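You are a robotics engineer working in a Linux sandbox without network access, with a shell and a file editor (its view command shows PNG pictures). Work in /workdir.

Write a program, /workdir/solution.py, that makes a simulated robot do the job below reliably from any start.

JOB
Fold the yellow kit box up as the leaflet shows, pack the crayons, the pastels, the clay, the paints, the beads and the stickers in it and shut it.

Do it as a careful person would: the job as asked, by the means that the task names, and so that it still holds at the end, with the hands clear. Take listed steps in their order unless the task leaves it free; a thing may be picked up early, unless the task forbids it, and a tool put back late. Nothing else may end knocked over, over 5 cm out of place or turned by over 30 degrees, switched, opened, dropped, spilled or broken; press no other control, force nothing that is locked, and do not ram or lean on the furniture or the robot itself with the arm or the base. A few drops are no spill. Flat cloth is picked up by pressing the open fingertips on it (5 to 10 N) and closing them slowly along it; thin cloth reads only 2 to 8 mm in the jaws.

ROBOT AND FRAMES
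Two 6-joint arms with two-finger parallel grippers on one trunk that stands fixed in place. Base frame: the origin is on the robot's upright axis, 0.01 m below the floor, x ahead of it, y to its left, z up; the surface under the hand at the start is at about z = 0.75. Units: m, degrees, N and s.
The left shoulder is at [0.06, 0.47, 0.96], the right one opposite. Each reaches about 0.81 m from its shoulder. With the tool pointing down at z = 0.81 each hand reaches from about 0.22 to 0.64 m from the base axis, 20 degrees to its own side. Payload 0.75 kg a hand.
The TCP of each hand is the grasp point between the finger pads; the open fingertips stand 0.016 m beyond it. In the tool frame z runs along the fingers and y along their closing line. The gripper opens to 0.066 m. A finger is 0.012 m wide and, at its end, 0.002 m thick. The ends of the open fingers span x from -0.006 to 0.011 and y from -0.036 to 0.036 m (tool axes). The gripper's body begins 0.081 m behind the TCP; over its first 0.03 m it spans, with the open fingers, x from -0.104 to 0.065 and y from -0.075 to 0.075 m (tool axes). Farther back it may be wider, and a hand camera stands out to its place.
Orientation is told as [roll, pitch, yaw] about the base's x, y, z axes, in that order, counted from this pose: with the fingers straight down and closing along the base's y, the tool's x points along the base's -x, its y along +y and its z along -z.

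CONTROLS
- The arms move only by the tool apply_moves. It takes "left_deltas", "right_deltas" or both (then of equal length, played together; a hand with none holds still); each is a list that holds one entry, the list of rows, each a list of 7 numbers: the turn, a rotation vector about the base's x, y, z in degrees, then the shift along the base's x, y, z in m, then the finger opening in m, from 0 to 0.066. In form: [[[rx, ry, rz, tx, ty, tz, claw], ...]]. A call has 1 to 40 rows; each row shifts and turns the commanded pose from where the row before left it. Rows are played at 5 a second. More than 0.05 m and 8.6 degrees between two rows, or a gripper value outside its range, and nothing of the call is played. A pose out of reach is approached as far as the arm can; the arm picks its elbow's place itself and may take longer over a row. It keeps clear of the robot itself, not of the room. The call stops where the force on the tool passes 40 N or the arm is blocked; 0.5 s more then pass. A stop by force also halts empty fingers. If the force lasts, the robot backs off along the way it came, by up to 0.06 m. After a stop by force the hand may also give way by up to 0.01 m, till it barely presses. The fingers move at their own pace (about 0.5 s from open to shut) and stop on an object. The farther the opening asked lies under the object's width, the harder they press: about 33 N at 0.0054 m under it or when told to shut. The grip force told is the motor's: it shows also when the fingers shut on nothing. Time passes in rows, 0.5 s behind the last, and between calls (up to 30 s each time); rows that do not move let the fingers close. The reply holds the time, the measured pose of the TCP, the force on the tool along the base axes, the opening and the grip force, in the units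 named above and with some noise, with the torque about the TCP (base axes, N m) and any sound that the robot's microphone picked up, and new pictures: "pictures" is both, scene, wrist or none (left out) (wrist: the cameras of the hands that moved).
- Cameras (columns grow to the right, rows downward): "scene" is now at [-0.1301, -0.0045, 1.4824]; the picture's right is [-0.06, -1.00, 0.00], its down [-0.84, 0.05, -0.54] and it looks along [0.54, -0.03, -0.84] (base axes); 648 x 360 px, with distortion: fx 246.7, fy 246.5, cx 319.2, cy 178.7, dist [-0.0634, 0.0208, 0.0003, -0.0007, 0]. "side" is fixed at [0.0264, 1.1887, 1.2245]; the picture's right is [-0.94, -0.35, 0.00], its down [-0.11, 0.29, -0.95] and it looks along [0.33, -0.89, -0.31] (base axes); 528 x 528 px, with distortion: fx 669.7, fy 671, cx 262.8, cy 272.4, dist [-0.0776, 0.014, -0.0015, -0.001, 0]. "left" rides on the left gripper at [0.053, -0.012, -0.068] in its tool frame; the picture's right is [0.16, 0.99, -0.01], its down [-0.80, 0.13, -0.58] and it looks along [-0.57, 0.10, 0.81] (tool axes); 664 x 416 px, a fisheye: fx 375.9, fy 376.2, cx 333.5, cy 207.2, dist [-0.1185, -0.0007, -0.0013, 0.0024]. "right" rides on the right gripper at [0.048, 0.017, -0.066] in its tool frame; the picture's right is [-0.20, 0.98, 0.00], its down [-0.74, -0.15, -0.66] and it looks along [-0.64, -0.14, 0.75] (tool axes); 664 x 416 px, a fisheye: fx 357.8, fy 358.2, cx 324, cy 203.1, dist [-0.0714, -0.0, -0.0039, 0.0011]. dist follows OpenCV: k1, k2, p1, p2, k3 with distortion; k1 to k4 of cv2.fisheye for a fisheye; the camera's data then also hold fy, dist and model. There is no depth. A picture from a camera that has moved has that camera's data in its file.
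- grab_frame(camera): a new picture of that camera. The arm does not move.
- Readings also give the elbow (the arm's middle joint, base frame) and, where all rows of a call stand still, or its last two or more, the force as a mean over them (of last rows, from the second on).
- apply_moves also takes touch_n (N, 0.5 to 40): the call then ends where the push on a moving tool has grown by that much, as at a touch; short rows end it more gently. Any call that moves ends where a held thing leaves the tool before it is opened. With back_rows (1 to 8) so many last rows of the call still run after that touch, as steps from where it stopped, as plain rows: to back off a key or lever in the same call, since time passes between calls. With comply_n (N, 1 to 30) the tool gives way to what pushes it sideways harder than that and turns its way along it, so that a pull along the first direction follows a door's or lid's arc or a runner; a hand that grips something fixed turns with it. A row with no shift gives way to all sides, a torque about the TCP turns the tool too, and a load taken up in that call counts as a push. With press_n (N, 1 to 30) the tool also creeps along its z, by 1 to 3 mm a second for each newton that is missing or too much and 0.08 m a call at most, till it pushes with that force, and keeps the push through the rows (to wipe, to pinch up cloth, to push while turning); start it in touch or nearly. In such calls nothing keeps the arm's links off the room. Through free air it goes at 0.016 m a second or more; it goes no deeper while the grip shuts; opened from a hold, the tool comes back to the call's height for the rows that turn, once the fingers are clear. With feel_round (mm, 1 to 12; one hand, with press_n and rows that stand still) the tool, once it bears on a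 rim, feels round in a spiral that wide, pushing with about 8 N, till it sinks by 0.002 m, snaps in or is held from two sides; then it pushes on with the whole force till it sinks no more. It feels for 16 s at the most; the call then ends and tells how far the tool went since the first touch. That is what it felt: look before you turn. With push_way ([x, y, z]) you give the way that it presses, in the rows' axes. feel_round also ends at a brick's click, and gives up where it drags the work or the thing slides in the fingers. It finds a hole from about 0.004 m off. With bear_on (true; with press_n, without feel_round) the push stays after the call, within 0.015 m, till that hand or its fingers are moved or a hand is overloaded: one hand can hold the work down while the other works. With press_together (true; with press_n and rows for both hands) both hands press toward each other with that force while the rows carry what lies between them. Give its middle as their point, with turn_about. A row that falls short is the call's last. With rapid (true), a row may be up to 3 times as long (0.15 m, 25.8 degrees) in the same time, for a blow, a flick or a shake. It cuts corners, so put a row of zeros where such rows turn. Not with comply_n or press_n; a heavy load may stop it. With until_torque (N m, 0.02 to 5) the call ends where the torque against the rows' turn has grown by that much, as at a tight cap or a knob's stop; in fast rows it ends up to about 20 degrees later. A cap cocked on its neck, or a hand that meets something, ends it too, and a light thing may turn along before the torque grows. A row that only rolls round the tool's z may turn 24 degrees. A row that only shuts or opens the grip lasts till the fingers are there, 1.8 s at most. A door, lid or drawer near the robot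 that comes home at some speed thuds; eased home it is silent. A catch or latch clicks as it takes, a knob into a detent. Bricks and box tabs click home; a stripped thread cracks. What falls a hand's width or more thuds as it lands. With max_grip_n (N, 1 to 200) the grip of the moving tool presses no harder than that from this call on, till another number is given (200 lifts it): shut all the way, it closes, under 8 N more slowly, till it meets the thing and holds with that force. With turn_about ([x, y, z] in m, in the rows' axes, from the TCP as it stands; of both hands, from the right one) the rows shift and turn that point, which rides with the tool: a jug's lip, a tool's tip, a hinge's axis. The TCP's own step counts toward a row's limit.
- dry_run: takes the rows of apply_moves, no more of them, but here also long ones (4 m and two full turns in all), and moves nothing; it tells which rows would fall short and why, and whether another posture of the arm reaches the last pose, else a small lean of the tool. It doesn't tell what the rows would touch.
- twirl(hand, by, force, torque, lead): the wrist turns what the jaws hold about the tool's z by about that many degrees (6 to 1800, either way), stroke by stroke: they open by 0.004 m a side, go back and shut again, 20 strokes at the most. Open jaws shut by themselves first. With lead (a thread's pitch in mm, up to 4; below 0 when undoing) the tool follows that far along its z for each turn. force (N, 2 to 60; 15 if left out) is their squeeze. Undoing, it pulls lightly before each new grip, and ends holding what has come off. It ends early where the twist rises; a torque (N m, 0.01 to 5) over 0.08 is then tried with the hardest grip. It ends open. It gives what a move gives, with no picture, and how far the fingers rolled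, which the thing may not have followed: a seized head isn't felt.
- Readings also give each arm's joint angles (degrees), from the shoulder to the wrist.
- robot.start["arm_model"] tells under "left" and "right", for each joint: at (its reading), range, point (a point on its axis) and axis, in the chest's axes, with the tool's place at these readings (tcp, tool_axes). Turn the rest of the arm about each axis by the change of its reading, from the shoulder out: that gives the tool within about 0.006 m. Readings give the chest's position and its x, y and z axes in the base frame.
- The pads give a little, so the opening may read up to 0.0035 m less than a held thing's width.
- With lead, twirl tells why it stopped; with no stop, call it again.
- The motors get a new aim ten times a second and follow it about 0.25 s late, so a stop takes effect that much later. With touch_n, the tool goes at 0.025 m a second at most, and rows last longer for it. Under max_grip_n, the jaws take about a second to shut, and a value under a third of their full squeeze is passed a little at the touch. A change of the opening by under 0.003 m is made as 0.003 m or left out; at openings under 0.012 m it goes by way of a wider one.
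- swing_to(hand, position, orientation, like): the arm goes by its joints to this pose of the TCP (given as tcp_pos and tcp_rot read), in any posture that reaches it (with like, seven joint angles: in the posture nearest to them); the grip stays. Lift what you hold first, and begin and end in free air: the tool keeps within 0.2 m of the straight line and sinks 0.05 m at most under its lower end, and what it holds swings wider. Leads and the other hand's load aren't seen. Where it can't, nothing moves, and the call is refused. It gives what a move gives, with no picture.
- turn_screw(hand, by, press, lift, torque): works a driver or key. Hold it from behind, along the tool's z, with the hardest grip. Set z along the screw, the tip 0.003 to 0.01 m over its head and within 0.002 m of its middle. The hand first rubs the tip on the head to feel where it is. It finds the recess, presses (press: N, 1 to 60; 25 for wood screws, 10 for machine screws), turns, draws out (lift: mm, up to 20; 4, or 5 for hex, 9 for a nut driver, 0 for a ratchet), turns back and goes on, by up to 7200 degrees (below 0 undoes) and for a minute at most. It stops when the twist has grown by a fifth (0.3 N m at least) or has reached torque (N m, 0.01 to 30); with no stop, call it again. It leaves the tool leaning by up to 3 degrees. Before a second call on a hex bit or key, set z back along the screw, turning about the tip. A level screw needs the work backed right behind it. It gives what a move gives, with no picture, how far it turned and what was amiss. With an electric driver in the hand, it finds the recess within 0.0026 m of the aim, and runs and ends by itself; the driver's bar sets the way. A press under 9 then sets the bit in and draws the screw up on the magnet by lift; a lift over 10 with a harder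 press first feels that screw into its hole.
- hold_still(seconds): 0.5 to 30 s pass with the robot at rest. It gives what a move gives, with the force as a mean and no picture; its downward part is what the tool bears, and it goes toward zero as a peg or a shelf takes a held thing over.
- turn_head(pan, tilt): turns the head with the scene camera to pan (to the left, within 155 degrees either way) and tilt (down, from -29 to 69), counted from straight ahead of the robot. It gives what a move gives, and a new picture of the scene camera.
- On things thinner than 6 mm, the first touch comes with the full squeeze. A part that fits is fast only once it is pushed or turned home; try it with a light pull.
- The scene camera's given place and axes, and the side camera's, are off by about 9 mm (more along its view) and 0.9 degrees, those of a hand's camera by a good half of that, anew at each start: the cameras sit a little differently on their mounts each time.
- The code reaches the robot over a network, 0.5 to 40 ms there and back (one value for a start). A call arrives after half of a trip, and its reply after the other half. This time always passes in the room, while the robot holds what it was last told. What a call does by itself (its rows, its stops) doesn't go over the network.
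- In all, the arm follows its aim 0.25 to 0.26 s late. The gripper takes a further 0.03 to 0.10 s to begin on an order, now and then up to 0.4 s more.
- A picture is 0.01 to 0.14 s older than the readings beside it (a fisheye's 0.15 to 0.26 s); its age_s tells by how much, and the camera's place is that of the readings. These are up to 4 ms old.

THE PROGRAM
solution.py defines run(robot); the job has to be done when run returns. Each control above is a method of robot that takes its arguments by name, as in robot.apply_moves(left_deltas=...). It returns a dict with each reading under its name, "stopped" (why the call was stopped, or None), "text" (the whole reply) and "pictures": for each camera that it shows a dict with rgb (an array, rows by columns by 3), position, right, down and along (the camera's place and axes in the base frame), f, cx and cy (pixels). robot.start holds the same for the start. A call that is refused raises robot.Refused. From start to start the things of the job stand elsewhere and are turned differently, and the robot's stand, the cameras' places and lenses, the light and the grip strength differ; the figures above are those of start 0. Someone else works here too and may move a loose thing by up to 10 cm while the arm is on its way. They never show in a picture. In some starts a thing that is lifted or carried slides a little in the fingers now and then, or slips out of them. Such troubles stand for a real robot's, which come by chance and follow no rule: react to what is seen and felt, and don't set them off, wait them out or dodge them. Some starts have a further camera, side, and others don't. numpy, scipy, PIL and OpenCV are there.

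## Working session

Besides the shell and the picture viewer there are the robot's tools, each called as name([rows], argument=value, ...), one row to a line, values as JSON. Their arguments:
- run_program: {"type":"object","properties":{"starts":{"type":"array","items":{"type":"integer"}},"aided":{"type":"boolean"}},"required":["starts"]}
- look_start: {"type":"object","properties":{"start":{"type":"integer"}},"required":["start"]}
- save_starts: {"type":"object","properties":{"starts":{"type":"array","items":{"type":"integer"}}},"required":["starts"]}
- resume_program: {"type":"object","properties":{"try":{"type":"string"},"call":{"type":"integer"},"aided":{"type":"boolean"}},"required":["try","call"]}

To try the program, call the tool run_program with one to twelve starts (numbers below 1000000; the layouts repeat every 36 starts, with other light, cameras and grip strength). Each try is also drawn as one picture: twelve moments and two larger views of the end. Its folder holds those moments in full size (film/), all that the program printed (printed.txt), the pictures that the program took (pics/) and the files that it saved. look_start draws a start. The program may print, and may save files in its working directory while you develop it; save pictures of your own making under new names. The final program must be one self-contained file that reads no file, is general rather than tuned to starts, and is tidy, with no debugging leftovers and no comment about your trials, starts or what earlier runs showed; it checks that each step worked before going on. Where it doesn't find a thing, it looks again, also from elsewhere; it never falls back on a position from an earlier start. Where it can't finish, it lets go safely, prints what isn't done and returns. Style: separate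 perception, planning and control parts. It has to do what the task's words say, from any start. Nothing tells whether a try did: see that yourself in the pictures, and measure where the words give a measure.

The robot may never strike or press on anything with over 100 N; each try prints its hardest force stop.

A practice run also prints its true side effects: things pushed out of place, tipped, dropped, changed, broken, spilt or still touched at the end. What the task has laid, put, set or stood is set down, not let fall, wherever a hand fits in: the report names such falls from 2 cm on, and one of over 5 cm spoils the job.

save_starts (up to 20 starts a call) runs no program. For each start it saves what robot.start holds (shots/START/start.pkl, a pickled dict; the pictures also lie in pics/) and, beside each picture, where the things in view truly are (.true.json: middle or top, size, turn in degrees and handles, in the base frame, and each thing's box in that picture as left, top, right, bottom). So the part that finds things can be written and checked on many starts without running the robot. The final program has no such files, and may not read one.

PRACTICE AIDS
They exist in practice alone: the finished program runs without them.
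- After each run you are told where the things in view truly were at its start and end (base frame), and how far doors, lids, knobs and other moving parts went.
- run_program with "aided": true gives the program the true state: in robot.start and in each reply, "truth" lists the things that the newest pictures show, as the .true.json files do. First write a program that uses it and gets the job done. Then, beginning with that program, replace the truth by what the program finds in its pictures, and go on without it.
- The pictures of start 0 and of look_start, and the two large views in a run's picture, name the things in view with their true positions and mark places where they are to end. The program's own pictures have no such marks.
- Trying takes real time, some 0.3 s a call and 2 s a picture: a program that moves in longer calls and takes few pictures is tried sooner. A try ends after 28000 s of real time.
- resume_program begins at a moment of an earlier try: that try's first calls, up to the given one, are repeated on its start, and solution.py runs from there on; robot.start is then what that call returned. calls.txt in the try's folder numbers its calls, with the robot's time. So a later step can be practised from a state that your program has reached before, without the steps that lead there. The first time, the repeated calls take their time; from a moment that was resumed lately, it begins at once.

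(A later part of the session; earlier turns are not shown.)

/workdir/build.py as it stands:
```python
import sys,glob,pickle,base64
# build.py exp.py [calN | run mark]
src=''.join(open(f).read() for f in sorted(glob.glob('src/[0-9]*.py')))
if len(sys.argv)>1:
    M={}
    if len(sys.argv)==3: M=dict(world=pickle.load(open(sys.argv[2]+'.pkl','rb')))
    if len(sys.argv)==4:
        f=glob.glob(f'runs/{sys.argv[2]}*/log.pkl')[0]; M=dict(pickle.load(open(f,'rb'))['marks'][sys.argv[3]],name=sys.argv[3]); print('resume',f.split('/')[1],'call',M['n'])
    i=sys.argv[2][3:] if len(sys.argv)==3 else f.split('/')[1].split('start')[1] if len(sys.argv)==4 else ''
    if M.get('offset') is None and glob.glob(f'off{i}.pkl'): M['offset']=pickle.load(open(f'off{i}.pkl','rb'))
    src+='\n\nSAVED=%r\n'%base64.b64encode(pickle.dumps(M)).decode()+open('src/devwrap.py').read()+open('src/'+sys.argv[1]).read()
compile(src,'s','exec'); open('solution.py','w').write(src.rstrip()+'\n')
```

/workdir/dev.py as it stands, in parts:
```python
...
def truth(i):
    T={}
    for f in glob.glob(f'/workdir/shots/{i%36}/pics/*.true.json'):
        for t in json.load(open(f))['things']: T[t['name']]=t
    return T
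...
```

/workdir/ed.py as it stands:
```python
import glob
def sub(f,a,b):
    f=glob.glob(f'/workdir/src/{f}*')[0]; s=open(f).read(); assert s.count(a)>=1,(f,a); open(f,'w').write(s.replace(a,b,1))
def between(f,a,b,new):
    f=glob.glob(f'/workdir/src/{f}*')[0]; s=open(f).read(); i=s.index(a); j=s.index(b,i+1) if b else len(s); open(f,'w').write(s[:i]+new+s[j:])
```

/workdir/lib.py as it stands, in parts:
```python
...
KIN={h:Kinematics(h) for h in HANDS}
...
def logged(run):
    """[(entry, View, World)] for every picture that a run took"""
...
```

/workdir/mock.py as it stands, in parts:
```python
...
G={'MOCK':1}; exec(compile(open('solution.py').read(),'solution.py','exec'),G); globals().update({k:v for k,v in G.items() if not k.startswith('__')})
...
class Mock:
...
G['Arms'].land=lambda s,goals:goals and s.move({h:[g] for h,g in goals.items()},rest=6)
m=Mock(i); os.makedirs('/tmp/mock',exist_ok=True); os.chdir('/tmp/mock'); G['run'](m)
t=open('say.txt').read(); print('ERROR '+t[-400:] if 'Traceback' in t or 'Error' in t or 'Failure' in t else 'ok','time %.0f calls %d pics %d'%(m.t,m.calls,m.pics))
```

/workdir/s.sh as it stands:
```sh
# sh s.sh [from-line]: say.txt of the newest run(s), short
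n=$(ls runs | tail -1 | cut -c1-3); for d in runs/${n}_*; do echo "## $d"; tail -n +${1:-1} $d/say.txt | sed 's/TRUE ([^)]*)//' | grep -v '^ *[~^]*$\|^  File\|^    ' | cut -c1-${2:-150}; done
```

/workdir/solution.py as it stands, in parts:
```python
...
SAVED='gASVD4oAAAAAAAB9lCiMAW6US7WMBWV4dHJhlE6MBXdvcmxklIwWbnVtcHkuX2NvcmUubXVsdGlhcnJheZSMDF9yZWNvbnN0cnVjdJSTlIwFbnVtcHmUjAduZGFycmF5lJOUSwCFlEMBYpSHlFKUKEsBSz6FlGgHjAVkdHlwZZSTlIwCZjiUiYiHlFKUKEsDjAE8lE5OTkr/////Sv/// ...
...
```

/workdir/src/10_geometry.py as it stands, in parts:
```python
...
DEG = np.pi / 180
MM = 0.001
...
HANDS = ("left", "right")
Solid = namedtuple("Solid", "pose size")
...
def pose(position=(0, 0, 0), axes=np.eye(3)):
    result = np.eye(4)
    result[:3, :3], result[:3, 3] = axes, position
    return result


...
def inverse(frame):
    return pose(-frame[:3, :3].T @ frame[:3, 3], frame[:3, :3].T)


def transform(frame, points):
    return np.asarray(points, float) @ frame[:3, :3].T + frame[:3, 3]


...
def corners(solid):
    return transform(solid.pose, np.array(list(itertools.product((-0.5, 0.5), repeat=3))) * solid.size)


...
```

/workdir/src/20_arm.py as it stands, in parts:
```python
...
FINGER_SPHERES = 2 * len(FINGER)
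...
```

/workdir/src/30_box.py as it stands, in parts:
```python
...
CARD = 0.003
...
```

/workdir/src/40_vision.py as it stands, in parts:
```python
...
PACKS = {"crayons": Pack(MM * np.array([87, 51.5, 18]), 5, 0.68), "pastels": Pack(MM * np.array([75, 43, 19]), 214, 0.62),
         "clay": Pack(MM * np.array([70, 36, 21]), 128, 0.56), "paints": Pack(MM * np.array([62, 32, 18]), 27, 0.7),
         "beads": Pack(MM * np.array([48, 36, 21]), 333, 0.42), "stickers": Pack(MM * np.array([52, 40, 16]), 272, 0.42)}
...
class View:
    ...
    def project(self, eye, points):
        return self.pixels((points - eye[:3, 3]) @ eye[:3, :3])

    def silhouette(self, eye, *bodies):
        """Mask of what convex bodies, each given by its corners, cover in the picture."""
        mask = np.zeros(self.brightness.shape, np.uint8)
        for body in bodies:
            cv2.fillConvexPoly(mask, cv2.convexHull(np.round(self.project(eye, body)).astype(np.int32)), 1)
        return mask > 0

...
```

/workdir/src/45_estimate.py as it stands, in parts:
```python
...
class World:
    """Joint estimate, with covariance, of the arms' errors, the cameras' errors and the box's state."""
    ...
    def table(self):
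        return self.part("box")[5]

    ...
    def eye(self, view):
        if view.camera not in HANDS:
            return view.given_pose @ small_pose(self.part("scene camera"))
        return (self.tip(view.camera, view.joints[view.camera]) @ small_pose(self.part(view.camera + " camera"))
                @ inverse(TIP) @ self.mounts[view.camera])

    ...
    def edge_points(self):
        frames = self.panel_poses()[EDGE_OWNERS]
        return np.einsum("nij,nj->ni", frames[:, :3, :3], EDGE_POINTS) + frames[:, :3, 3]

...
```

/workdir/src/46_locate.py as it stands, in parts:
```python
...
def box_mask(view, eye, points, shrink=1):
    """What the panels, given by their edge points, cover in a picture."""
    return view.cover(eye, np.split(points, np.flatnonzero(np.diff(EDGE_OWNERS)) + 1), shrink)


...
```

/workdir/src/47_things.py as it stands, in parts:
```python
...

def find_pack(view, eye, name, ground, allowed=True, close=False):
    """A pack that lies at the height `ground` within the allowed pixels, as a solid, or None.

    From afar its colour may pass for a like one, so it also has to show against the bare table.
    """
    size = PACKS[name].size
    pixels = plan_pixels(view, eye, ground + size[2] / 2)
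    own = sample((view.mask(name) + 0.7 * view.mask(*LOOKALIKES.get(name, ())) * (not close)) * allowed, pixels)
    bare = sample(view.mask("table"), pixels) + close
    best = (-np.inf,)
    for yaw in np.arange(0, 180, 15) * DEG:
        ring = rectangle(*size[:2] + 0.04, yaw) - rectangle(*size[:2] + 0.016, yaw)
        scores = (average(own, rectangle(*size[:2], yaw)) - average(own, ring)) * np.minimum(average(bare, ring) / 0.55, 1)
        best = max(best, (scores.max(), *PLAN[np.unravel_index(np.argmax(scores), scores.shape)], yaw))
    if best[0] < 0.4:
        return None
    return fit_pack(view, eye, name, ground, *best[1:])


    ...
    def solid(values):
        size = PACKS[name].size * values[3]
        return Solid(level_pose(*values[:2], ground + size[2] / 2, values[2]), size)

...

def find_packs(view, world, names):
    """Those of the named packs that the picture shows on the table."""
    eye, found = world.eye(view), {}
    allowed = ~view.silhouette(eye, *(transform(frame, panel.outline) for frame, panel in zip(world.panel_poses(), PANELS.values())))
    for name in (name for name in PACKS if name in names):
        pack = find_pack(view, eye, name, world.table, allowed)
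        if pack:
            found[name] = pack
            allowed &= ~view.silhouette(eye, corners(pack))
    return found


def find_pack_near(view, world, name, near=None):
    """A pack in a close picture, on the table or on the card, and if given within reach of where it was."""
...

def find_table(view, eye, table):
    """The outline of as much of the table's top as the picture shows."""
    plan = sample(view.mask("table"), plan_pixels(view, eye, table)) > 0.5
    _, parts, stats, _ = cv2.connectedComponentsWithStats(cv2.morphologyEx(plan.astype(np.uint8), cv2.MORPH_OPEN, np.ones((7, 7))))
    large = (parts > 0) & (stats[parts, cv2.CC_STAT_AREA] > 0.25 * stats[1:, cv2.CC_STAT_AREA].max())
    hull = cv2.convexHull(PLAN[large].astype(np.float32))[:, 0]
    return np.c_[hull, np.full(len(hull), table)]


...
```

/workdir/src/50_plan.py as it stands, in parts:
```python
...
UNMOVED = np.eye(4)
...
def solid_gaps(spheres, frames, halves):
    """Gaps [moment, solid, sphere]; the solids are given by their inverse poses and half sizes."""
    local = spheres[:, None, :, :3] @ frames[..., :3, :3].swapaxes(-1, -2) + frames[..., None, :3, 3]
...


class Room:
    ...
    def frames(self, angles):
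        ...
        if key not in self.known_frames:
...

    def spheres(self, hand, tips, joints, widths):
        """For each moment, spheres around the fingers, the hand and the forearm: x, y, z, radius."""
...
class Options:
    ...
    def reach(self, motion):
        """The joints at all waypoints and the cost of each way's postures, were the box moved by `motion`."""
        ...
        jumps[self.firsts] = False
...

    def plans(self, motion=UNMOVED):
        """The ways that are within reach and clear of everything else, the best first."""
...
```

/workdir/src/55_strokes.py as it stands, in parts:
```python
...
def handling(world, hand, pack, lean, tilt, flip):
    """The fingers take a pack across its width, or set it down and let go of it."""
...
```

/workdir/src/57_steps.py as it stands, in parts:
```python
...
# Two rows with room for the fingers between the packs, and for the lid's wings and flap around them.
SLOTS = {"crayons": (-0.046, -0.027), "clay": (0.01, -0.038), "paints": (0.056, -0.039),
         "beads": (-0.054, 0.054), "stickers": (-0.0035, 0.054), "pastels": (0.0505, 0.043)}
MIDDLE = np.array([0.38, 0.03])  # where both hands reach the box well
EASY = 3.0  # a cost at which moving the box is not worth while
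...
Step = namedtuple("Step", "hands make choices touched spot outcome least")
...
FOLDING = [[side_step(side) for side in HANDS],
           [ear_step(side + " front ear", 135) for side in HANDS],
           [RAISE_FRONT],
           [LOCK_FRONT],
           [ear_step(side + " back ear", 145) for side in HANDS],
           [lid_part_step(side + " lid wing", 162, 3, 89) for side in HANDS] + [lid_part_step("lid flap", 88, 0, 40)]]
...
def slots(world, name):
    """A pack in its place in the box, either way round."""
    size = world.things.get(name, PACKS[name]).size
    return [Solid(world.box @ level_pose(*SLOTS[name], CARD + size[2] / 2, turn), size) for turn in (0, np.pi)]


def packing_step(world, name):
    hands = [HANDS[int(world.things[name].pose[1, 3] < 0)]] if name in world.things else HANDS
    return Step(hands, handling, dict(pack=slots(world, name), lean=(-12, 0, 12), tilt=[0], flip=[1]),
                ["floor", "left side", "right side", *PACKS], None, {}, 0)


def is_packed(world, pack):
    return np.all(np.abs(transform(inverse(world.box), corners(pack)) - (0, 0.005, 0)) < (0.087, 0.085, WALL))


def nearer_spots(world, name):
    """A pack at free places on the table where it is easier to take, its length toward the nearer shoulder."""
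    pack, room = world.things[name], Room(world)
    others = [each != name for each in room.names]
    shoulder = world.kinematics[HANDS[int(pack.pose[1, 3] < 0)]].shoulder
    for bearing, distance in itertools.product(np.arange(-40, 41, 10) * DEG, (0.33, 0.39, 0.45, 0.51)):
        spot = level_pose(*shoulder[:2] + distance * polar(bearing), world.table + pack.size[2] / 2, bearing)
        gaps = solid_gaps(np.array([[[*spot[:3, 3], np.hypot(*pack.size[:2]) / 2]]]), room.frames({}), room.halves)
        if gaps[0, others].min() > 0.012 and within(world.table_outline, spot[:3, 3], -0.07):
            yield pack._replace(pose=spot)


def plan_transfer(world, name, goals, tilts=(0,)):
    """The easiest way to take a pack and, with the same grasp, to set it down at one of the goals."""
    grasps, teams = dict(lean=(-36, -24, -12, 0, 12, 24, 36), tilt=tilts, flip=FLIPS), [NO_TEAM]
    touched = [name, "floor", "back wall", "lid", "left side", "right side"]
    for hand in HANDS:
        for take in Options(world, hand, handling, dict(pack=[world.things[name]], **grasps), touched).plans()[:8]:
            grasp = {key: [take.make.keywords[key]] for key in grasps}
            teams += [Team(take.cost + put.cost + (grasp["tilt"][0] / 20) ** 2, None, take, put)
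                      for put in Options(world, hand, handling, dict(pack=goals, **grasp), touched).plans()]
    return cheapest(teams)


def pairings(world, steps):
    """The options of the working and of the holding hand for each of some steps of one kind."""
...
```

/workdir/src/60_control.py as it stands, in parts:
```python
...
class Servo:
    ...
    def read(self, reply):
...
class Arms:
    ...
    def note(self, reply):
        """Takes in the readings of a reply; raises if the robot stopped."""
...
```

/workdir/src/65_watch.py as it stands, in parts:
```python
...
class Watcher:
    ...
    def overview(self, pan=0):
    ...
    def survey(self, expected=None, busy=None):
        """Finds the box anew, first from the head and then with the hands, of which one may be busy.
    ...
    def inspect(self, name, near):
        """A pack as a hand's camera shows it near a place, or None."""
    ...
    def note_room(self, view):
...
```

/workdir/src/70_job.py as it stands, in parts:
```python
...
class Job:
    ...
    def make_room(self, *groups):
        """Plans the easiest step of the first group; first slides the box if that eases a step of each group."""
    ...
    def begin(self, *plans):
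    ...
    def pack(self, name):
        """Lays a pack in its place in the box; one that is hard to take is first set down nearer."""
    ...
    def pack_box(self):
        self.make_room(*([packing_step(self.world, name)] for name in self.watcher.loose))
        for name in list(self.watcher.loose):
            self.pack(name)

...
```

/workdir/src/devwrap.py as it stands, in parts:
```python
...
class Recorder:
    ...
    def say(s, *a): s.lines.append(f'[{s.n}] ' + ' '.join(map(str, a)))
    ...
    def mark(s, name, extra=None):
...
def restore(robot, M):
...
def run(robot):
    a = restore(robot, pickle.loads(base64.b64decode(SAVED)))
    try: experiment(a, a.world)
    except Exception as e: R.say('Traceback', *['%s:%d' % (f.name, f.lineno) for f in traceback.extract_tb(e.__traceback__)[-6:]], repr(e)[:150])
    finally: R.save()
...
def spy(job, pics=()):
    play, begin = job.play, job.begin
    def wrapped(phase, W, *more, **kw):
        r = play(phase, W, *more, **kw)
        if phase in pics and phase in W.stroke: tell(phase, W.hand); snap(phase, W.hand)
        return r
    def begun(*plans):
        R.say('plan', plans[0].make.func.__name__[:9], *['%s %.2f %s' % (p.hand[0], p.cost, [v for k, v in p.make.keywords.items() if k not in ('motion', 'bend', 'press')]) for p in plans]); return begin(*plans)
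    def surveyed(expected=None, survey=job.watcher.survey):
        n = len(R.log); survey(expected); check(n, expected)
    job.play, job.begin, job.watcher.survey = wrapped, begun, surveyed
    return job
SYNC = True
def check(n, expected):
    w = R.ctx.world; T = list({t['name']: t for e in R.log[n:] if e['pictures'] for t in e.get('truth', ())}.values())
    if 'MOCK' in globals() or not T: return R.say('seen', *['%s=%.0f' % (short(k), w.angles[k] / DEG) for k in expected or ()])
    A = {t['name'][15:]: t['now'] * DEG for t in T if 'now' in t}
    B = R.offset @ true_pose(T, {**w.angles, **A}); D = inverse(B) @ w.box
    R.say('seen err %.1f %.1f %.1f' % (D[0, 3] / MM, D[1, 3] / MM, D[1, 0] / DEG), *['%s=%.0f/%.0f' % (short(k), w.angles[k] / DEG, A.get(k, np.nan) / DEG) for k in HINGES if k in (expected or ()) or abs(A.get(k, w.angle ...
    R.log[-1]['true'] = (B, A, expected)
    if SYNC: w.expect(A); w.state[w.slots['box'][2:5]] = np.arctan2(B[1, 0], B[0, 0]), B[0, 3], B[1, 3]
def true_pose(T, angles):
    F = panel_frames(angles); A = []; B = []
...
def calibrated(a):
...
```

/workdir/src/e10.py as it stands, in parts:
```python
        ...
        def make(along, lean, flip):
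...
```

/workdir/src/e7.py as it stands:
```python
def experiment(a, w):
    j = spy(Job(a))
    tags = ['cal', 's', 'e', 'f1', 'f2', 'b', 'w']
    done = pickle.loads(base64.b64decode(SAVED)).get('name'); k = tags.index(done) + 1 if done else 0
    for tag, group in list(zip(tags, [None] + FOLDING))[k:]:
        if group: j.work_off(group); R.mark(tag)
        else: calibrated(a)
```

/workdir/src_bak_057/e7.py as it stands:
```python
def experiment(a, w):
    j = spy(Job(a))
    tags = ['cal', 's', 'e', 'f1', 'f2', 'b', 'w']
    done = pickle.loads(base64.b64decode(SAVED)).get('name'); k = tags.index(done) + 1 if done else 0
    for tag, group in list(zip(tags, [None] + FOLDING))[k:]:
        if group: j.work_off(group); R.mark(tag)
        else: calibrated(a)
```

```bash
cd /workdir && cat > /tmp/p.py <<'EOF'
from ed import *
sub('57','spot[:3, 3], -0.07)','spot[:3, 3], 0.07)')
between('devwrap','    def begun','def check','''    def begun(*plans):
        R.say('plan', plans[0].make.func.__name__[:9], *['%s %.2f %s' % (p.hand[0], p.cost, [v for k, v in p.make.keywords.items() if k not in ('motion', 'bend', 'press', 'pack')]) for p in plans]); return begin(*plans)
    def surveyed(expected=None, busy=None, survey=job.watcher.survey):
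        n = len(R.log); views = survey(expected, busy); check(n, expected); return views
    def inspected(name, near, inspect=job.watcher.inspect):
        p = inspect(name, near); T = [t for t in R.truth or () if t['name'] == name]; w = R.ctx.world
        R.log[-1]['inspect'] = (name, tuple(near), p and tuple(p))
        if p and T and 'MOCK' not in globals():
            c = transform(R.offset, T[0]['centre'])
            R.say('pack', name, 'err', (p.pose[:3, 3] - c) / MM, 'turn %.0f' % ((np.arctan2(p.pose[1, 0], p.pose[0, 0]) / DEG - T[0].get('turn', T[0].get('yaw', 0)) + 45) % 90 - 45), 'w %.0f' % (p.size[1] / MM), 'in box', transform(inverse(w.box), c) / MM)
        else: R.say('pack', name, bool(p), bool(T))
        return p
    job.play, job.begin, job.watcher.survey, job.watcher.inspect = wrapped, begun, surveyed, inspected
    return job
SYNC = False
''')
sub('devwrap','''        if phase in pics and phase in W.stroke''','''        if phase in pics and phase in W.stroke''')
sub('devwrap','''    def wrapped(phase, W, *more, **kw):
''','''    def wrapped(phase, W=None, *more, **kw):
        if not W: return
''')
open('/workdir/src/e7.py','w').write('''def experiment(a, w):
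    j = spy(Job(a), SPY)
    parts = dict(cal=lambda: calibrated(a), **{t: partial(j.work_off, g) for t, g in zip(['s', 'e', 'f1', 'f2', 'b', 'w'], FOLDING)}, p=j.pack_box, l=j.shut_box)
    done = pickle.loads(base64.b64decode(SAVED)).get('name')
    if done == 'w2': done = 'w'; j.watcher.note_room(j.watcher.overview()); j.watcher.survey()
    if done == 'p': j.watcher.loose = []
    for tag in list(parts)[list(parts).index(done) + 1 if done else 0:]:
        parts[tag]()
        if tag != 'cal': R.mark(tag)
SPY = ()
''')
s=open('/workdir/mock.py').read()
s=s.replace("m=Mock(i)","G['find_pack_near']=lambda v,w,n,near=None:near; G['Job'].is_holding=lambda s,p:True\n_n=G['Arms'].note\ndef note(s,r): s.clicks+=1; return _n(s,r)\nG['Arms'].note=note; G['OVERSHOOT']=1\nm=Mock(i)")
open('/workdir/mock.py','w').write(s)
EOF
python3 /tmp/p.py; python3 -c "
from dev import truth
print(truth(9)['crayons'])"; python3 build.py e7.py && time python3 mock.py 9; grep -v "agreeing\|hop\|wedge\|rise" /tmp/mock/say.txt | cut -c1-150
```

```text
{'name': 'crayons', 'centre': [0.346, -0.393, 0.752], 'size': [0.085, 0.05, 0.018], 'yaw': -129.0, 'tilt': 0, 'foot_top_z': [0.743, 0.761]}
ERROR ', 0.025, 10, -1, 20] l 0.57 [0.0, 0.17, 28, -25, 180]
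[321] hop -0.7 z -4.3
[322] wedge 22.1 z 8.7
[323] rise 23.1 in 23.1
[326] hop -0.6 z -4.3
[327] wedge 22.4 z 9.0
[331] hop -0.6 z -4.1
[332] wedge 22.4 z 9.2
[343] agreeing [999]
[343] seen rlw=97
[343] == mark w t 640.299999999999
[343] Traceback run:2201 experiment:2259 pack_box:2133 make_room:1924 Failure('there is no room for the hands')
 time 640 calls 303 pics 40
[30] == mark cal t 67.5
[30] table 0.7450 True [-0.5 -1.3] [-1.5  0.4] [1.3 0.9] [2.4 6.3] [-6.8  5.2] [2.7 5.7]
[30] plan flap_fold r 0.27 ['right side', -0.01, 20, -1, 20] l 0.15 [-0.04, -0.06, 15, -50, 180]
[62] seen rs=86 rfe=-10 rbe=-12
[62] plan flap_fold l 0.85 ['left side', -0.04, -30, -1, 20] r 0.48 [0.0, 0.02, 28, 0, 0]
[94] seen ls=86 lfe=-10 lbe=-12
[94] == mark s t 185.70000000000024
[94] plan ear_foldi l 0.08 ['left front ear', 10, -25, 1] r 0.11 [0.0, 0.17, 15, 0, 0]
[112] seen lfe=78
[112] plan ear_foldi l 0.05 ['right front ear', 0, -75, -1] r 0.11 [0.0, 0.17, 15, 0, 0]
[130] seen rfe=78
[130] == mark e t 254.7000000000003
[130] plan front_rai l 0.05 [0, 0, 1, 30] r 0.55 [0.0, 0.02, 28, 25, 180]
[157] seen fw=46 wt=28 iw=26
[157] == mark f1 t 305.4000000000001
[157] plan front_loc l 0.10 [-10, 1] r 0.39 [0.0, 0.06, 28, 25, 180]
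[181] seen fw=90 wt=90 iw=90 ls=90 rs=90 lfe=90 rfe=90
[181] == mark f2 t 351.9000000000001
[181] plan ear_foldi r 0.94 ['right back ear', 30, 25, 1] l 0.16 [0.0, -0.01, 15, -50, 180]
[199] seen rbe=84
[199] plan dragging l 0.04 ['right side', 0, 0, -1]
[214] seen
[214] plan ear_foldi r 0.48 ['left back ear', 20, 50, -1] l 1.22 [0.04, -0.01, 15, 50, 180]
[232] seen lbe=84
[232] == mark b t 449.8999999999997
[232] plan flap_fold r 0.10 ['left lid wing', 0, 10, 1, 20] l 1.29 [0.04, 0.17, 28, -25, 180]
[264] seen llw=97
[264] plan flap_fold r 0.07 ['lid flap', -0.05, -10, -1, -20] l 1.29 [0.04, 0.17, 28, -25, 180]
[296] seen lf=53
[296] plan dragging l 0.05 ['right side', 0, 0, -1]
[311] seen
[311] plan flap_fold r 0.15 ['right lid wing', 0.025, 10, -1, 20] l 0.57 [0.0, 0.17, 28, -25, 180]
[343] seen rlw=97
[343] == mark w t 640.299999999999
[343] Traceback run:2201 experiment:2259 pack_box:2133 make_room:1924 Failure('there is no room for the hands')
real	0m51.825s
user	0m51.410s
sys	0m0.322s
```

```bash
cd /workdir && cat lib.py | head -30; cat > dbg.py <<'EOF'
from lib import *
def load(f='/tmp/mock/log.pkl', mark='w'):
    M=pickle.load(open(f,'rb'))['marks'][mark]; w=World(KIN); w.state,w.covariance,w.mounts=M['world']; w.things={k:Solid(*v) for k,v in M['things'].items()}; w.table_outline=M.get('outline',w.table_outline); return w
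def explain(o, n=8):
    joints,costs=o.reach(UNMOVED)
    for k in np.argsort(costs)[:n]:
        d,pts,first=o.drafts[k],o.waypoints[k],o.firsts[k]; part=slice(first,first+len(pts))
        sp=o.room.spheres(o.hand,o.tips[part],joints[part],[p.width for p in pts]); fr=np.array([o.room.frames(p.angles or {}) for p in pts])
        g=solid_gaps(sp,fr,o.room.halves); g[:,[x in o.touched for x in o.room.names],:FINGER_SPHERES]=np.inf; i=np.unravel_index(np.argmin(g),g.shape)
        print({a:b for a,b in d.make.keywords.items() if a not in('pack','q','target')},'%.2f'%costs[k],'gap %.1f'%(g[i]/MM),i[0],o.room.names[i[1]],i[2],'q',np.round(joints[first]/DEG))
EOF
python3 -c "
from dbg import *
w=load()
for n in PACKS:
    s=packing_step(w,n); (_,a,b),=pairings(w,[s]); print(n,s.hands); explain(a,2)
explain(b)
"
```

```text
import os; os.environ['OMP_NUM_THREADS']=os.environ['OPENBLAS_NUM_THREADS']='1'
import glob,pickle,json,sys,time
for f in sorted(glob.glob('/workdir/src/[0-9]*.py')): exec(compile(open(f).read(),f,'exec'))
np.set_printoptions(precision=2,suppress=True,linewidth=200)
from dev import truth,true_box,shot
from plot import plot,grid
KIN={h:Kinematics(h) for h in HANDS}
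def views_of(e,cams=('left','right','scene')):
    return [View(c,p,{h:KIN[h].read_joints(e) for h in HANDS},{h:e[h+'_width'] for h in HANDS}) for c,p in e.get('pictures',{}).items() if c in cams]
def logged(run):
    """[(entry, View, World)] for every picture that a run took"""
    d=sorted(glob.glob(f'/workdir/runs/{run}*'))[0]; P=pickle.load(open(d+'/log.pkl','rb')); L=P['log']; files=[f for f in sorted(glob.glob(d+'/pics/*.png'),key=lambda f:int(os.path.basename(f).split('_')[0])) if '/000_' not in f and 'side' not in f]
    E=[e for e in L[1:] if e['pictures']]; out=[]
    for e,f in zip(E,files[-len(E):]):
        c=[c for c in e['pictures'] if c!='side'][0]; assert c in f; p=dict(e['pictures'][c],rgb=cv2.imread(f)[...,::-1]); w=World(KIN); w.state=e['state'].copy(); w.mounts=e['mounts']
        out.append((e,View(c,p,{h:e['servo'][h]['q'] for h in HANDS},{h:e['servo'][h]['w'] for h in HANDS}),w))
    return out
crayons ['right']
{'lean': -12, 'tilt': 0, 'flip': 1} inf gap 1.3 2 inner wall 12 q [  57.   72.   11.   10.  104. -127.]
{'lean': 0, 'tilt': 0, 'flip': 1} inf gap 1.3 2 inner wall 12 q [  60.   72.   11.    0.   97. -126.]
pastels ['right']
{'lean': -12, 'tilt': 0, 'flip': 1} inf gap -1.2 2 right back ear 4 q [  60.   71.   11.   10.  105. -125.]
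{'lean': 0, 'tilt': 0, 'flip': 1} inf gap -4.0 2 right back ear 5 q [  63.   71.   11.    0.   98. -123.]
clay ['right']
{'lean': -12, 'tilt': 0, 'flip': 1} inf gap -2.4 2 inner wall 12 q [  61.   72.   11.   10.  104. -123.]
{'lean': 0, 'tilt': 0, 'flip': 1} inf gap -2.0 2 inner wall 12 q [  64.   72.   11.    0.   97. -122.]
paints ['left']
{'lean': 0, 'tilt': 0, 'flip': 1} 0.00 gap -1.6 2 inner wall 12 q [-47.  20. 105.   0.  55. 127.]
{'lean': 0, 'tilt': 0, 'flip': 1} 0.00 gap -1.6 2 inner wall 4 q [-46.  20. 104.   0.  55. -52.]
beads ['left']
{'lean': 12, 'tilt': 0, 'flip': 1} 0.06 gap -6.3 2 left back ear 4 q [-47.  40.  72.  11.  62. 122.]
{'lean': -12, 'tilt': 0, 'flip': 1} 0.06 gap -6.1 2 left back ear 12 q [-47.  40.  70.  11.  63. -57.]
stickers ['left']
{'lean': 0, 'tilt': 0, 'flip': 1} 0.00 gap 6.9 2 back wall 0 q [-48.  39.  73.   0.  69. 126.]
{'lean': 0, 'tilt': 0, 'flip': 1} 0.01 gap 6.9 2 back wall 8 q [-47.  39.  72.   0.  69. -53.]
{} 0.00 gap 315.2 0 lid flap 0 q [15.  5. 80.  0. 85. -0.]
```

```bash
cd /workdir && python3 - <<'EOF'
from ed import *
sub('57','for turn in (0, np.pi)]','for turn in (-np.pi / 2, np.pi / 2)]')
EOF
cp /tmp/mock/log.pkl /tmp/m9.pkl; python3 build.py e7.py 055_start9 w2 && time python3 mock.py 9; grep -v "agreeing\|hop\|wedge\|rise" /tmp/mock/say.txt | cut -c1-150
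```

```text
resume 055_start9 call 260
ERROR [267] agreeing [999]
[267] seen
[267] plan dragging l 0.05 ['right side', 0, 0, -1]
[282] agreeing [999]
[282] seen
[282] Traceback run:2201 experiment:2259 pack_box:2133 make_room:1924 Failure('there is no room for the hands')
 time 32 calls 18 pics 4
[267] seen
[267] plan dragging l 0.05 ['right side', 0, 0, -1]
[282] seen
[282] Traceback run:2201 experiment:2259 pack_box:2133 make_room:1924 Failure('there is no room for the hands')
real	0m7.283s
user	0m7.173s
sys	0m0.096s
```

```bash
cd /workdir && python3 - <<'EOF'
from ed import *
between('57','def packing_step','def is_packed','''def packing_step(name, hands):
    def make(world, hand, way, lean):
        return handling(world, hand, slots(world, name)[way], lean, 0, 1)

    return Step(hands, make, dict(way=(0, 1), lean=(-12, 0, 12)), BESIDE_PACKS, None, {}, 0)


def nearer_hand(solid):
    return HANDS[int(solid.pose[1, 3] < 0)]


''')
sub('57','world.kinematics[HANDS[int(pack.pose[1, 3] < 0)]].shoulder','world.kinematics[nearer_hand(pack)].shoulder')
sub('57','''    touched = [name, "floor", "back wall", "lid", "left side", "right side"]
''','''    touched = [name, *BESIDE_PACKS]
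''')
sub('57','''MIDDLE = ''','''BESIDE_PACKS = ["floor", "back wall", "lid", "left side", "right side"]
MIDDLE = ''')
sub('70','''        self.make_room(*([packing_step(self.world, name)] for name in self.watcher.loose))
''','''        things = self.world.things
        self.make_room(*([packing_step(name, [nearer_hand(things[name])] if name in things else HANDS)] for name in self.watcher.loose))
''')
EOF
python3 build.py e7.py 055_start9 w2 && time python3 mock.py 9; grep -v "agreeing\|hop\|wedge\|rise" /tmp/mock/say.txt | cut -c1-150
```

```text
resume 055_start9 call 260
ok time 420 calls 232 pics 26
[267] seen
[267] plan dragging l 0.05 ['right side', 0, 0, -1]
[282] seen
[287] pack crayons True True
[287] plan handling r 1.15 [-24, 0, 1]
[309] pack crayons True True
[314] pack pastels True True
[314] plan handling r 1.22 [-12, 0, -1]
[336] pack pastels True True
[341] pack clay True True
[341] plan handling r 0.40 [24, 0, -1]
[363] pack clay True True
[368] pack paints True True
[368] plan handling l 0.29 [-12, 0, 1]
[390] pack paints True True
[395] pack beads True True
[395] plan handling l 0.23 [-24, 0, 1]
[417] pack beads True True
[422] pack stickers True True
[422] plan handling l 0.08 [-12, 0, 1]
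[444] pack stickers True True
[444] == mark p t 273.70000000000016
[449] seen
[449] plan dragging l 0.04 ['right side', -0.05, 0, -1]
[464] seen
[464] plan lid_lifti r 0.11 ['right lid wing', 0, 15, -1] l 0.49 [0.03, 30, -1]
[483] seen bw=16
[483] plan lid_swing r 2.59 [0, 0, -1, 45] l 0.49 [0.03, 30, -1]
[500] seen l=67
[518] seen l=93 bw=88 lf=86
[518] == mark l t 420.2999999999996
real	0m27.637s
user	0m27.456s
sys	0m0.162s
```

```bash
cd /workdir && python3 - <<'EOF'
from ed import *
sub('devwrap','''    a = restore(robot, pickle.loads(base64.b64decode(SAVED)))''','''    global SAVED
    if robot.start.get('time_s', 1) == 0 and 'MOCK' not in globals(): SAVED = base64.b64encode(pickle.dumps({}))
    a = restore(robot, pickle.loads(base64.b64decode(SAVED)))''')
EOF
python3 build.py e7.py 055_start9 w2 && python3 mock.py 9
```

```text
resume 055_start9 call 260
ok time 420 calls 232 pics 26
```

resume_program(try="055_start9", call=260, aided=true)

```text
start 9: the program ran to its end; ended at 756 s after 136 calls; force stops 0; side effects: none; picture: runs/058_start9/film.png
truly, at the start (base frame, m): yellow kit box middle [0.421, 0.06, 0.745], turned -173.0 degrees; crayons middle [0.346, -0.393, 0.752], turned -129.0 degrees; yellow kit box inside top [0.421, 0.058, 0.746], turned -173.0 degrees; pastels middle [0.629, -0.228, 0.753], turned -126.0 degrees; clay middle [0.633, -0.349, 0.754], turned -35.0 degrees; paints middle [0.657, 0.436, 0.753], turned -178.0 degrees; beads middle [0.622, 0.316, 0.754], turned -177.0 degrees; stickers middle [0.562, 0.41, 0.751], turned 159.0 degrees; yellow kit box right front ear middle [0.286, 0.161, 0.745], turned to -0.0 degrees (shut 90.0, open 0.0); yellow kit box front wall middle [0.407, 0.176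, 0.745], turned to -0.0 degrees (shut 90.0, open 0.0); yellow kit box wall top middle [0.403, 0.204, 0.745], turned to -0.0 degrees (shut 90.0, open 0.0); yellow kit box right side middle [0.3, 0.045, 0.745], turned to 0.0 degrees (shut 90.0, open 0.0); yellow kit box inner wall middle [0.4, 0.232, 0.745], turned to 0.0 degrees (shut 90.0, open 0.0); yellow kit box left front ear middle [0.527, 0.191, 0.745], turned to -0.0 degrees (shut 90.0, open 0.0); yellow kit box right back ear middle [0.315, -0.071, 0.745], turned to 0.0 degrees (shut 90.0, open 0.0); yellow kit box left side middle [0.542, 0.075, 0.745], turned to 0.0 degrees (shut 90.0, open 0.0)
truly, at the end (base frame, m): yellow kit box middle [0.348, 0.017, 0.745], turned -180.0 degrees; crayons middle [0.391, 0.041, 0.755], turned 90.0 degrees; yellow kit box inside top [0.348, 0.016, 0.746], turned -180.0 degrees; pastels middle [0.297, -0.029, 0.756], turned 90.0 degrees; clay middle [0.334, 0.047, 0.757], turned 90.0 degrees; paints middle [0.657, 0.436, 0.753], turned -178.0 degrees; beads middle [0.622, 0.316, 0.754], turned -177.0 degrees; stickers middle [0.562, 0.41, 0.751], turned 159.0 degrees; yellow kit box lid flap middle [0.35, -0.309, 0.762], turned to 55.6 degrees (shut 90.0, open 0.0); yellow kit box left lid wing middle [0.439, -0.213, 0.764], turned to 95.7 degrees (shut 90.0, open 0.0); yellow kit box left front ear middle [0.415, 0.106, 0.771], turned to 89.6 degrees (shut 90.0, open 0.0); kit box leaflet middle [0.788, 0.095, 0.876], turned -90.0 degrees; yellow kit box lid middle [0.349, -0.211, 0.745], turned to -0.0 degrees (shut 90.0, open 0.0); yellow kit box wall top middle [0.347, 0.106, 0.796], turned to 79.2 degrees (shut 90.0, open 0.0); yellow kit box right lid wing middle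 [0.258, -0.215, 0.765], turned to 93.1 degrees (shut 90.0, open 0.0); yellow kit box front wall middle [0.347, 0.109, 0.77], turned to 89.5 degrees (shut 90.0, open 0.0)
truly, parts that move: yellow kit box right front ear turns from 90 (shut) to 0 (open) degrees: -0 at the start, -0 to 89.7 on the way, 89.7 at the end; yellow kit box front wall turns from 90 (shut) to 0 (open) degrees: -0 at the start, -0 to 89.5 on the way, 89.5 at the end; yellow kit box wall top turns from 90 (shut) to 0 (open) degrees: -0 at the start, -0 to 79.2 on the way, 79.2 at the end; yellow kit box right side turns from 90 (shut) to 0 (open) degrees: 0 at the start, 0 to 89.8 on the way, 88.6 at the end; yellow kit box inner wall turns from 90 (shut) to 0 (open) degrees: 0 at the start, 0 to 99.8 on the way, 99.8 at the end; yellow kit box left front ear turns from 90 (shut) to 0 (open) degrees: -0 at the start, -0 to 89.6 on the way, 89.6 at the end; yellow kit box right back ear turns from 90 (shut) to 0 (open) degrees: 0 at the start, 0 to 89.5 on the way, 89.4 at the end; yellow kit box left side turns from 90 (shut) to 0 (open) degrees: 0 at the start, 0 to 88.7 on the way, 88.7 at the end
```

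```bash
cd /workdir; sh s.sh 1 150
```

```text
## runs/058_start9
[267] agreeing [242, 67]
[267] seen err -0.4 -2.1 -0.0
[267] plan dragging l 0.05 ['right side', 0, 0, -1]
[279] agreeing [168, 47]
[279] seen err 1.4 -1.6 -0.1 lf=50/56
[284] pack crayons err [-4.4  0.8  1.2] turn 0 w 50 in box [ 12.1 507.4   7.5]
[284] plan handling r 0.45 [24, 0, -1]
[304] pack crayons err [1.3 5.2 1.6] turn -0 w 52 in box [-47.1 -22.1  10.5]
[309] pack pastels err [ 1.4 -0.3  1.2] turn 1 w 44 in box [-281.5  247.2    8.5]
[309] plan handling r 1.31 [-12, 0, -1]
[330] pack pastels err [ 1.1 -2.8  0.5] turn 1 w 41 in box [49.6 46.  11.5]
[335] pack clay err [2.3 0.1 0.9] turn 0 w 36 in box [-284.3  368.3    9.5]
[335] plan handling r 0.38 [24, 0, -1]
[356] pack clay err [4.4 7.3 0.2] turn 4 w 33 in box [ 10.8 -30.6  12.5]
[361] pack paints False True
[366] pack paints False True
[371] pack paints False True
[376] pack paints False True
[381] pack paints False True
[386] pack paints False True
[391] pack paints False True
[396] pack paints False True
[396] Traceback run:2210 experiment:2268 pack_box:2142 pack:2132 Failure('the paints cannot be brought into the box')
```

```bash
cd /workdir && sed -n 1,72p src/40_vision.py; cat plot.py | grep -n "def " ; cat > t13.py <<'EOF'
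# t13.py run [first last]: overlays of the pack inspections
from lib import *
run=sys.argv[1]; d=sorted(glob.glob(f'runs/{run}*'))[0]
out=[]
for e,v,w in [x for x in logged(run) if 'inspect' in x[0]][slice(*map(int,sys.argv[2:4])) if sys.argv[2:] else slice(None)]:
    name,near,p=e['inspect']; im=np.ascontiguousarray(np.clip(v.rgb,0,255).astype(np.uint8)[...,::-1]); eye=w.eye(v)
    p=find_pack_near(v,w,name,Solid(*near))
    if p: cv2.polylines(im,[cv2.convexHull(np.round(v.project(eye,corners(p))).astype(np.int32))],True,(255,255,255),1)
    cv2.putText(im,f"{e['n']} {name}",(5,20),0,.6,(0,0,0),2); out.append(im)
while len(out)%3: out.append(out[0]*0)
cv2.imwrite('v/m.png',cv2.resize(np.vstack([np.hstack(out[i:i+3]) for i in range(0,len(out),3)]),None,fx=.8,fy=.8,interpolation=cv2.INTER_AREA))
EOF
python3 t13.py 058 0 7
```

```text
# ======================================================================================
# Perception: pictures
# ======================================================================================
Pack = namedtuple("Pack", "size hue saturation")
PACKS = {"crayons": Pack(MM * np.array([87, 51.5, 18]), 5, 0.68), "pastels": Pack(MM * np.array([75, 43, 19]), 214, 0.62),
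         "clay": Pack(MM * np.array([70, 36, 21]), 128, 0.56), "paints": Pack(MM * np.array([62, 32, 18]), 27, 0.7),
         "beads": Pack(MM * np.array([48, 36, 21]), 333, 0.42), "stickers": Pack(MM * np.array([52, 40, 16]), 272, 0.42)}
COLOURS = [*PACKS, "table", "card", "grey", "dark"]


def tint(hue, saturation):
    return saturation * np.exp(1j * DEG * hue)


class View:
    """One picture with its lens and the state of the arms when it was taken."""

    def __init__(self, camera, picture, joints, widths):
        self.camera, self.lens, self.joints, self.widths = camera, picture, joints, widths
        self.rgb = cv2.GaussianBlur(np.asarray(picture["rgb"], np.float32), (0, 0), 0.8)
        self.brightness = self.rgb.mean(2)
        self.warmth = self.rgb[..., 0] - self.rgb[..., 2]
        self.yellowness = self.warmth / (3 * self.brightness + 30)
        left, _, right = np.linalg.svd(np.stack([picture[axis] for axis in ("right", "down", "along")], 1))
        self.given_pose = pose(picture["position"], left @ right)

    @cached_property
    def chroma(self):
        """Each pixel's saturation and hue as one complex number."""
        hue, saturation, _ = cv2.split(cv2.cvtColor(self.rgb / 255, cv2.COLOR_RGB2HSV))
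        return tint(hue, saturation)

    @cached_property
    def tints(self):
        """The chroma of each of COLOURS in this picture's light."""
        hue, saturation = np.angle(self.chroma, deg=True) % 360, np.abs(self.chroma)

        def typical(first, last, least, default):
            chosen = (hue > first) & (hue < last) & (saturation > least) & (self.brightness > 55)
            return (np.median(hue[chosen]), np.median(saturation[chosen])) if chosen.mean() > 0.01 else default

        table, card = typical(140, 245, 0.13, (200, 0.3)), typical(34, 65, 0.45, (44, 0.68))
        tints = {name: tint(pack.hue, pack.saturation) for name, pack in PACKS.items()}
        tints.update(table=tint(table[0], min(table[1], 0.48)), card=tint(*card), grey=0)
        tints.update(pastels=tint(214, max(0.58, abs(tints["table"]) + 0.26)), paints=tint(card[0] - 15, card[1]))
        return tints

    @cached_property
    def labels(self):
        """For each pixel, the number of the nearest of COLOURS."""
        nearest = np.argmin([np.abs(self.chroma - each) for each in self.tints.values()], 0)
        return np.where(self.rgb.max(2) > 33, nearest, COLOURS.index("dark"))

    def mask(self, *colours):
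        return np.isin(self.labels, [COLOURS.index(colour) for colour in colours]).astype(np.float32)

    @cached_property
    def backdrop(self):
        """+1 where the picture shows card, -1 where it shows the table."""
        return (self.yellowness > 0.12) - self.mask("table")

    def pixels(self, local):
        """Where points given in the camera's frame show in the picture."""
        k = self.lens["dist"]
        if self.lens["model"] == "fisheye":
            radius = np.hypot(local[..., 0], local[..., 1]) + 1e-12
            angle = np.minimum(np.arctan2(radius, local[..., 2]), 1.5)
            square = angle ** 2
            scale = angle * (1 + square * (k[0] + square * (k[1] + square * (k[2] + square * k[3])))) / radius
            x, y = local[..., 0] * scale, local[..., 1] * scale
        else:
            depth = np.maximum(local[..., 2], 1e-3)
3:def plot(Y,title='',w=700,h=220,X=None,dots=False):
15:def grid(ims,c,out='/workdir/v/m.png'):
```

View /workdir/v/m.png

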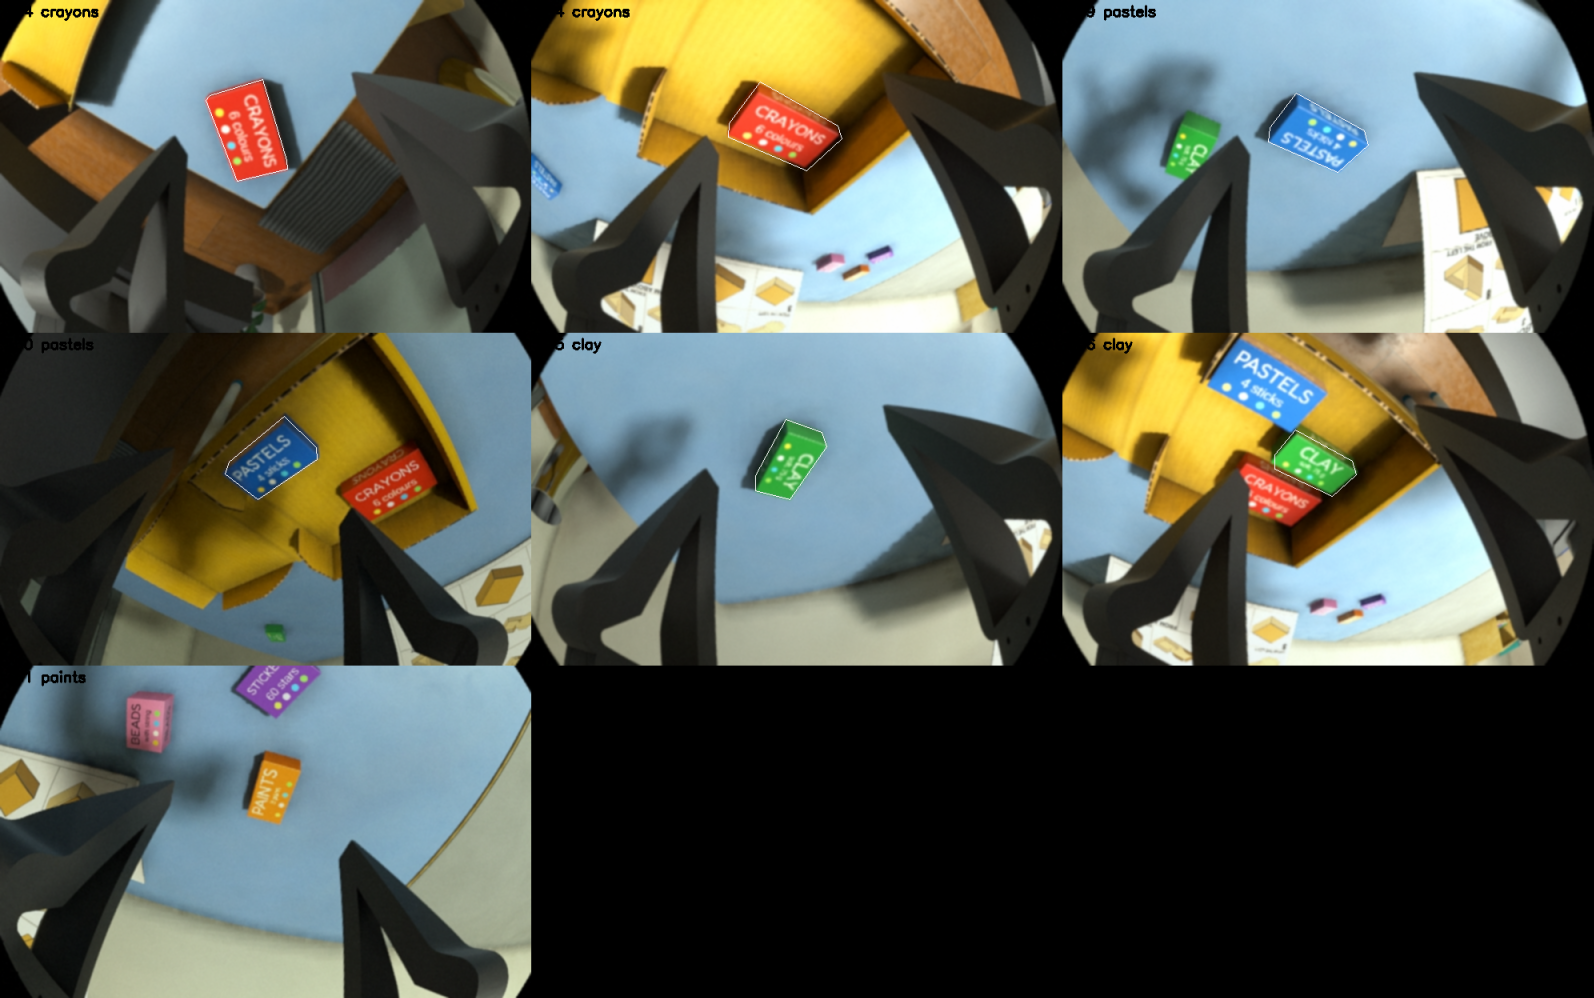

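```bash
cd /workdir && python3 - <<'EOF'
from ed import *
between('47','def find_packs','def find_table','''def box_silhouette(view, world):
    return box_mask(view, world.eye(view), world.edge_points()) > 0


def find_packs(view, world, names):
    """Those of the named packs that the picture shows on the table."""
    eye, found, allowed = world.eye(view), {}, ~box_silhouette(view, world)
    for name in names:
        pack = find_pack(view, eye, name, world.table, allowed)
        if pack:
            found[name] = pack
            allowed &= ~view.silhouette(eye, corners(pack))
    return found


def find_pack_near(view, world, name, near=None):
    """A pack in a close picture, on the box or on the table, and if given not far from where it was."""
    eye, box = world.eye(view), box_silhouette(view, world)
    allowed = view.silhouette(eye, corners(near._replace(size=near.size + (0.24, 0.24, 0)))) if near else True
    return (find_pack(view, eye, name, world.table, allowed & ~box)
            or find_pack(view, eye, name, world.table + CARD, allowed & box, on_card=True))


''')
sub('47','''allowed=True, close=False):
    """A pack that lies at the height `ground` within the allowed pixels, as a solid, or None.

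    From afar its colour may pass for a like one, so it also has to show against the bare table.
    """''','''allowed, on_card=False):
    """A pack that lies at the height `ground` within the allowed pixels, as a solid, or None."""''')
sub('47','(not close)','(not on_card)'); sub('47',' + close',' + on_card')
sub('57','''"clay": (0.01, -0.038), "paints": (0.056, -0.039),
         "beads": (-0.054, 0.054), "stickers": (-0.0035, 0.054), "pastels": (0.0505, 0.043)}''','''"clay": (0.009, -0.04), "paints": (0.056, -0.04),
         "beads": (-0.054, 0.055), "stickers": (-0.003, 0.054), "pastels": (0.052, 0.043)}''')
sub('57','"crayons": (-0.046, -0.027)','"crayons": (-0.047, -0.029)')
sub('devwrap','''        else: R.say('pack', name, bool(p), bool(T))
        return p''','''        else: R.say('pack', name, bool(p), bool(T))
        return near if name == 'paints' and is_packed(w, near) else p''')
sub('e7',"SPY = ()","SPY = ('stand', 'roll', 'close', 'squeeze', 'rock', 'regrip', 'straddle', 'meet', 'hold', 'press')")
EOF
python3 build.py e7.py 055_start9 w2 && python3 mock.py 9; python3 t13.py 058 0 7
```

```text
resume 055_start9 call 260
ok time 421 calls 232 pics 31
```

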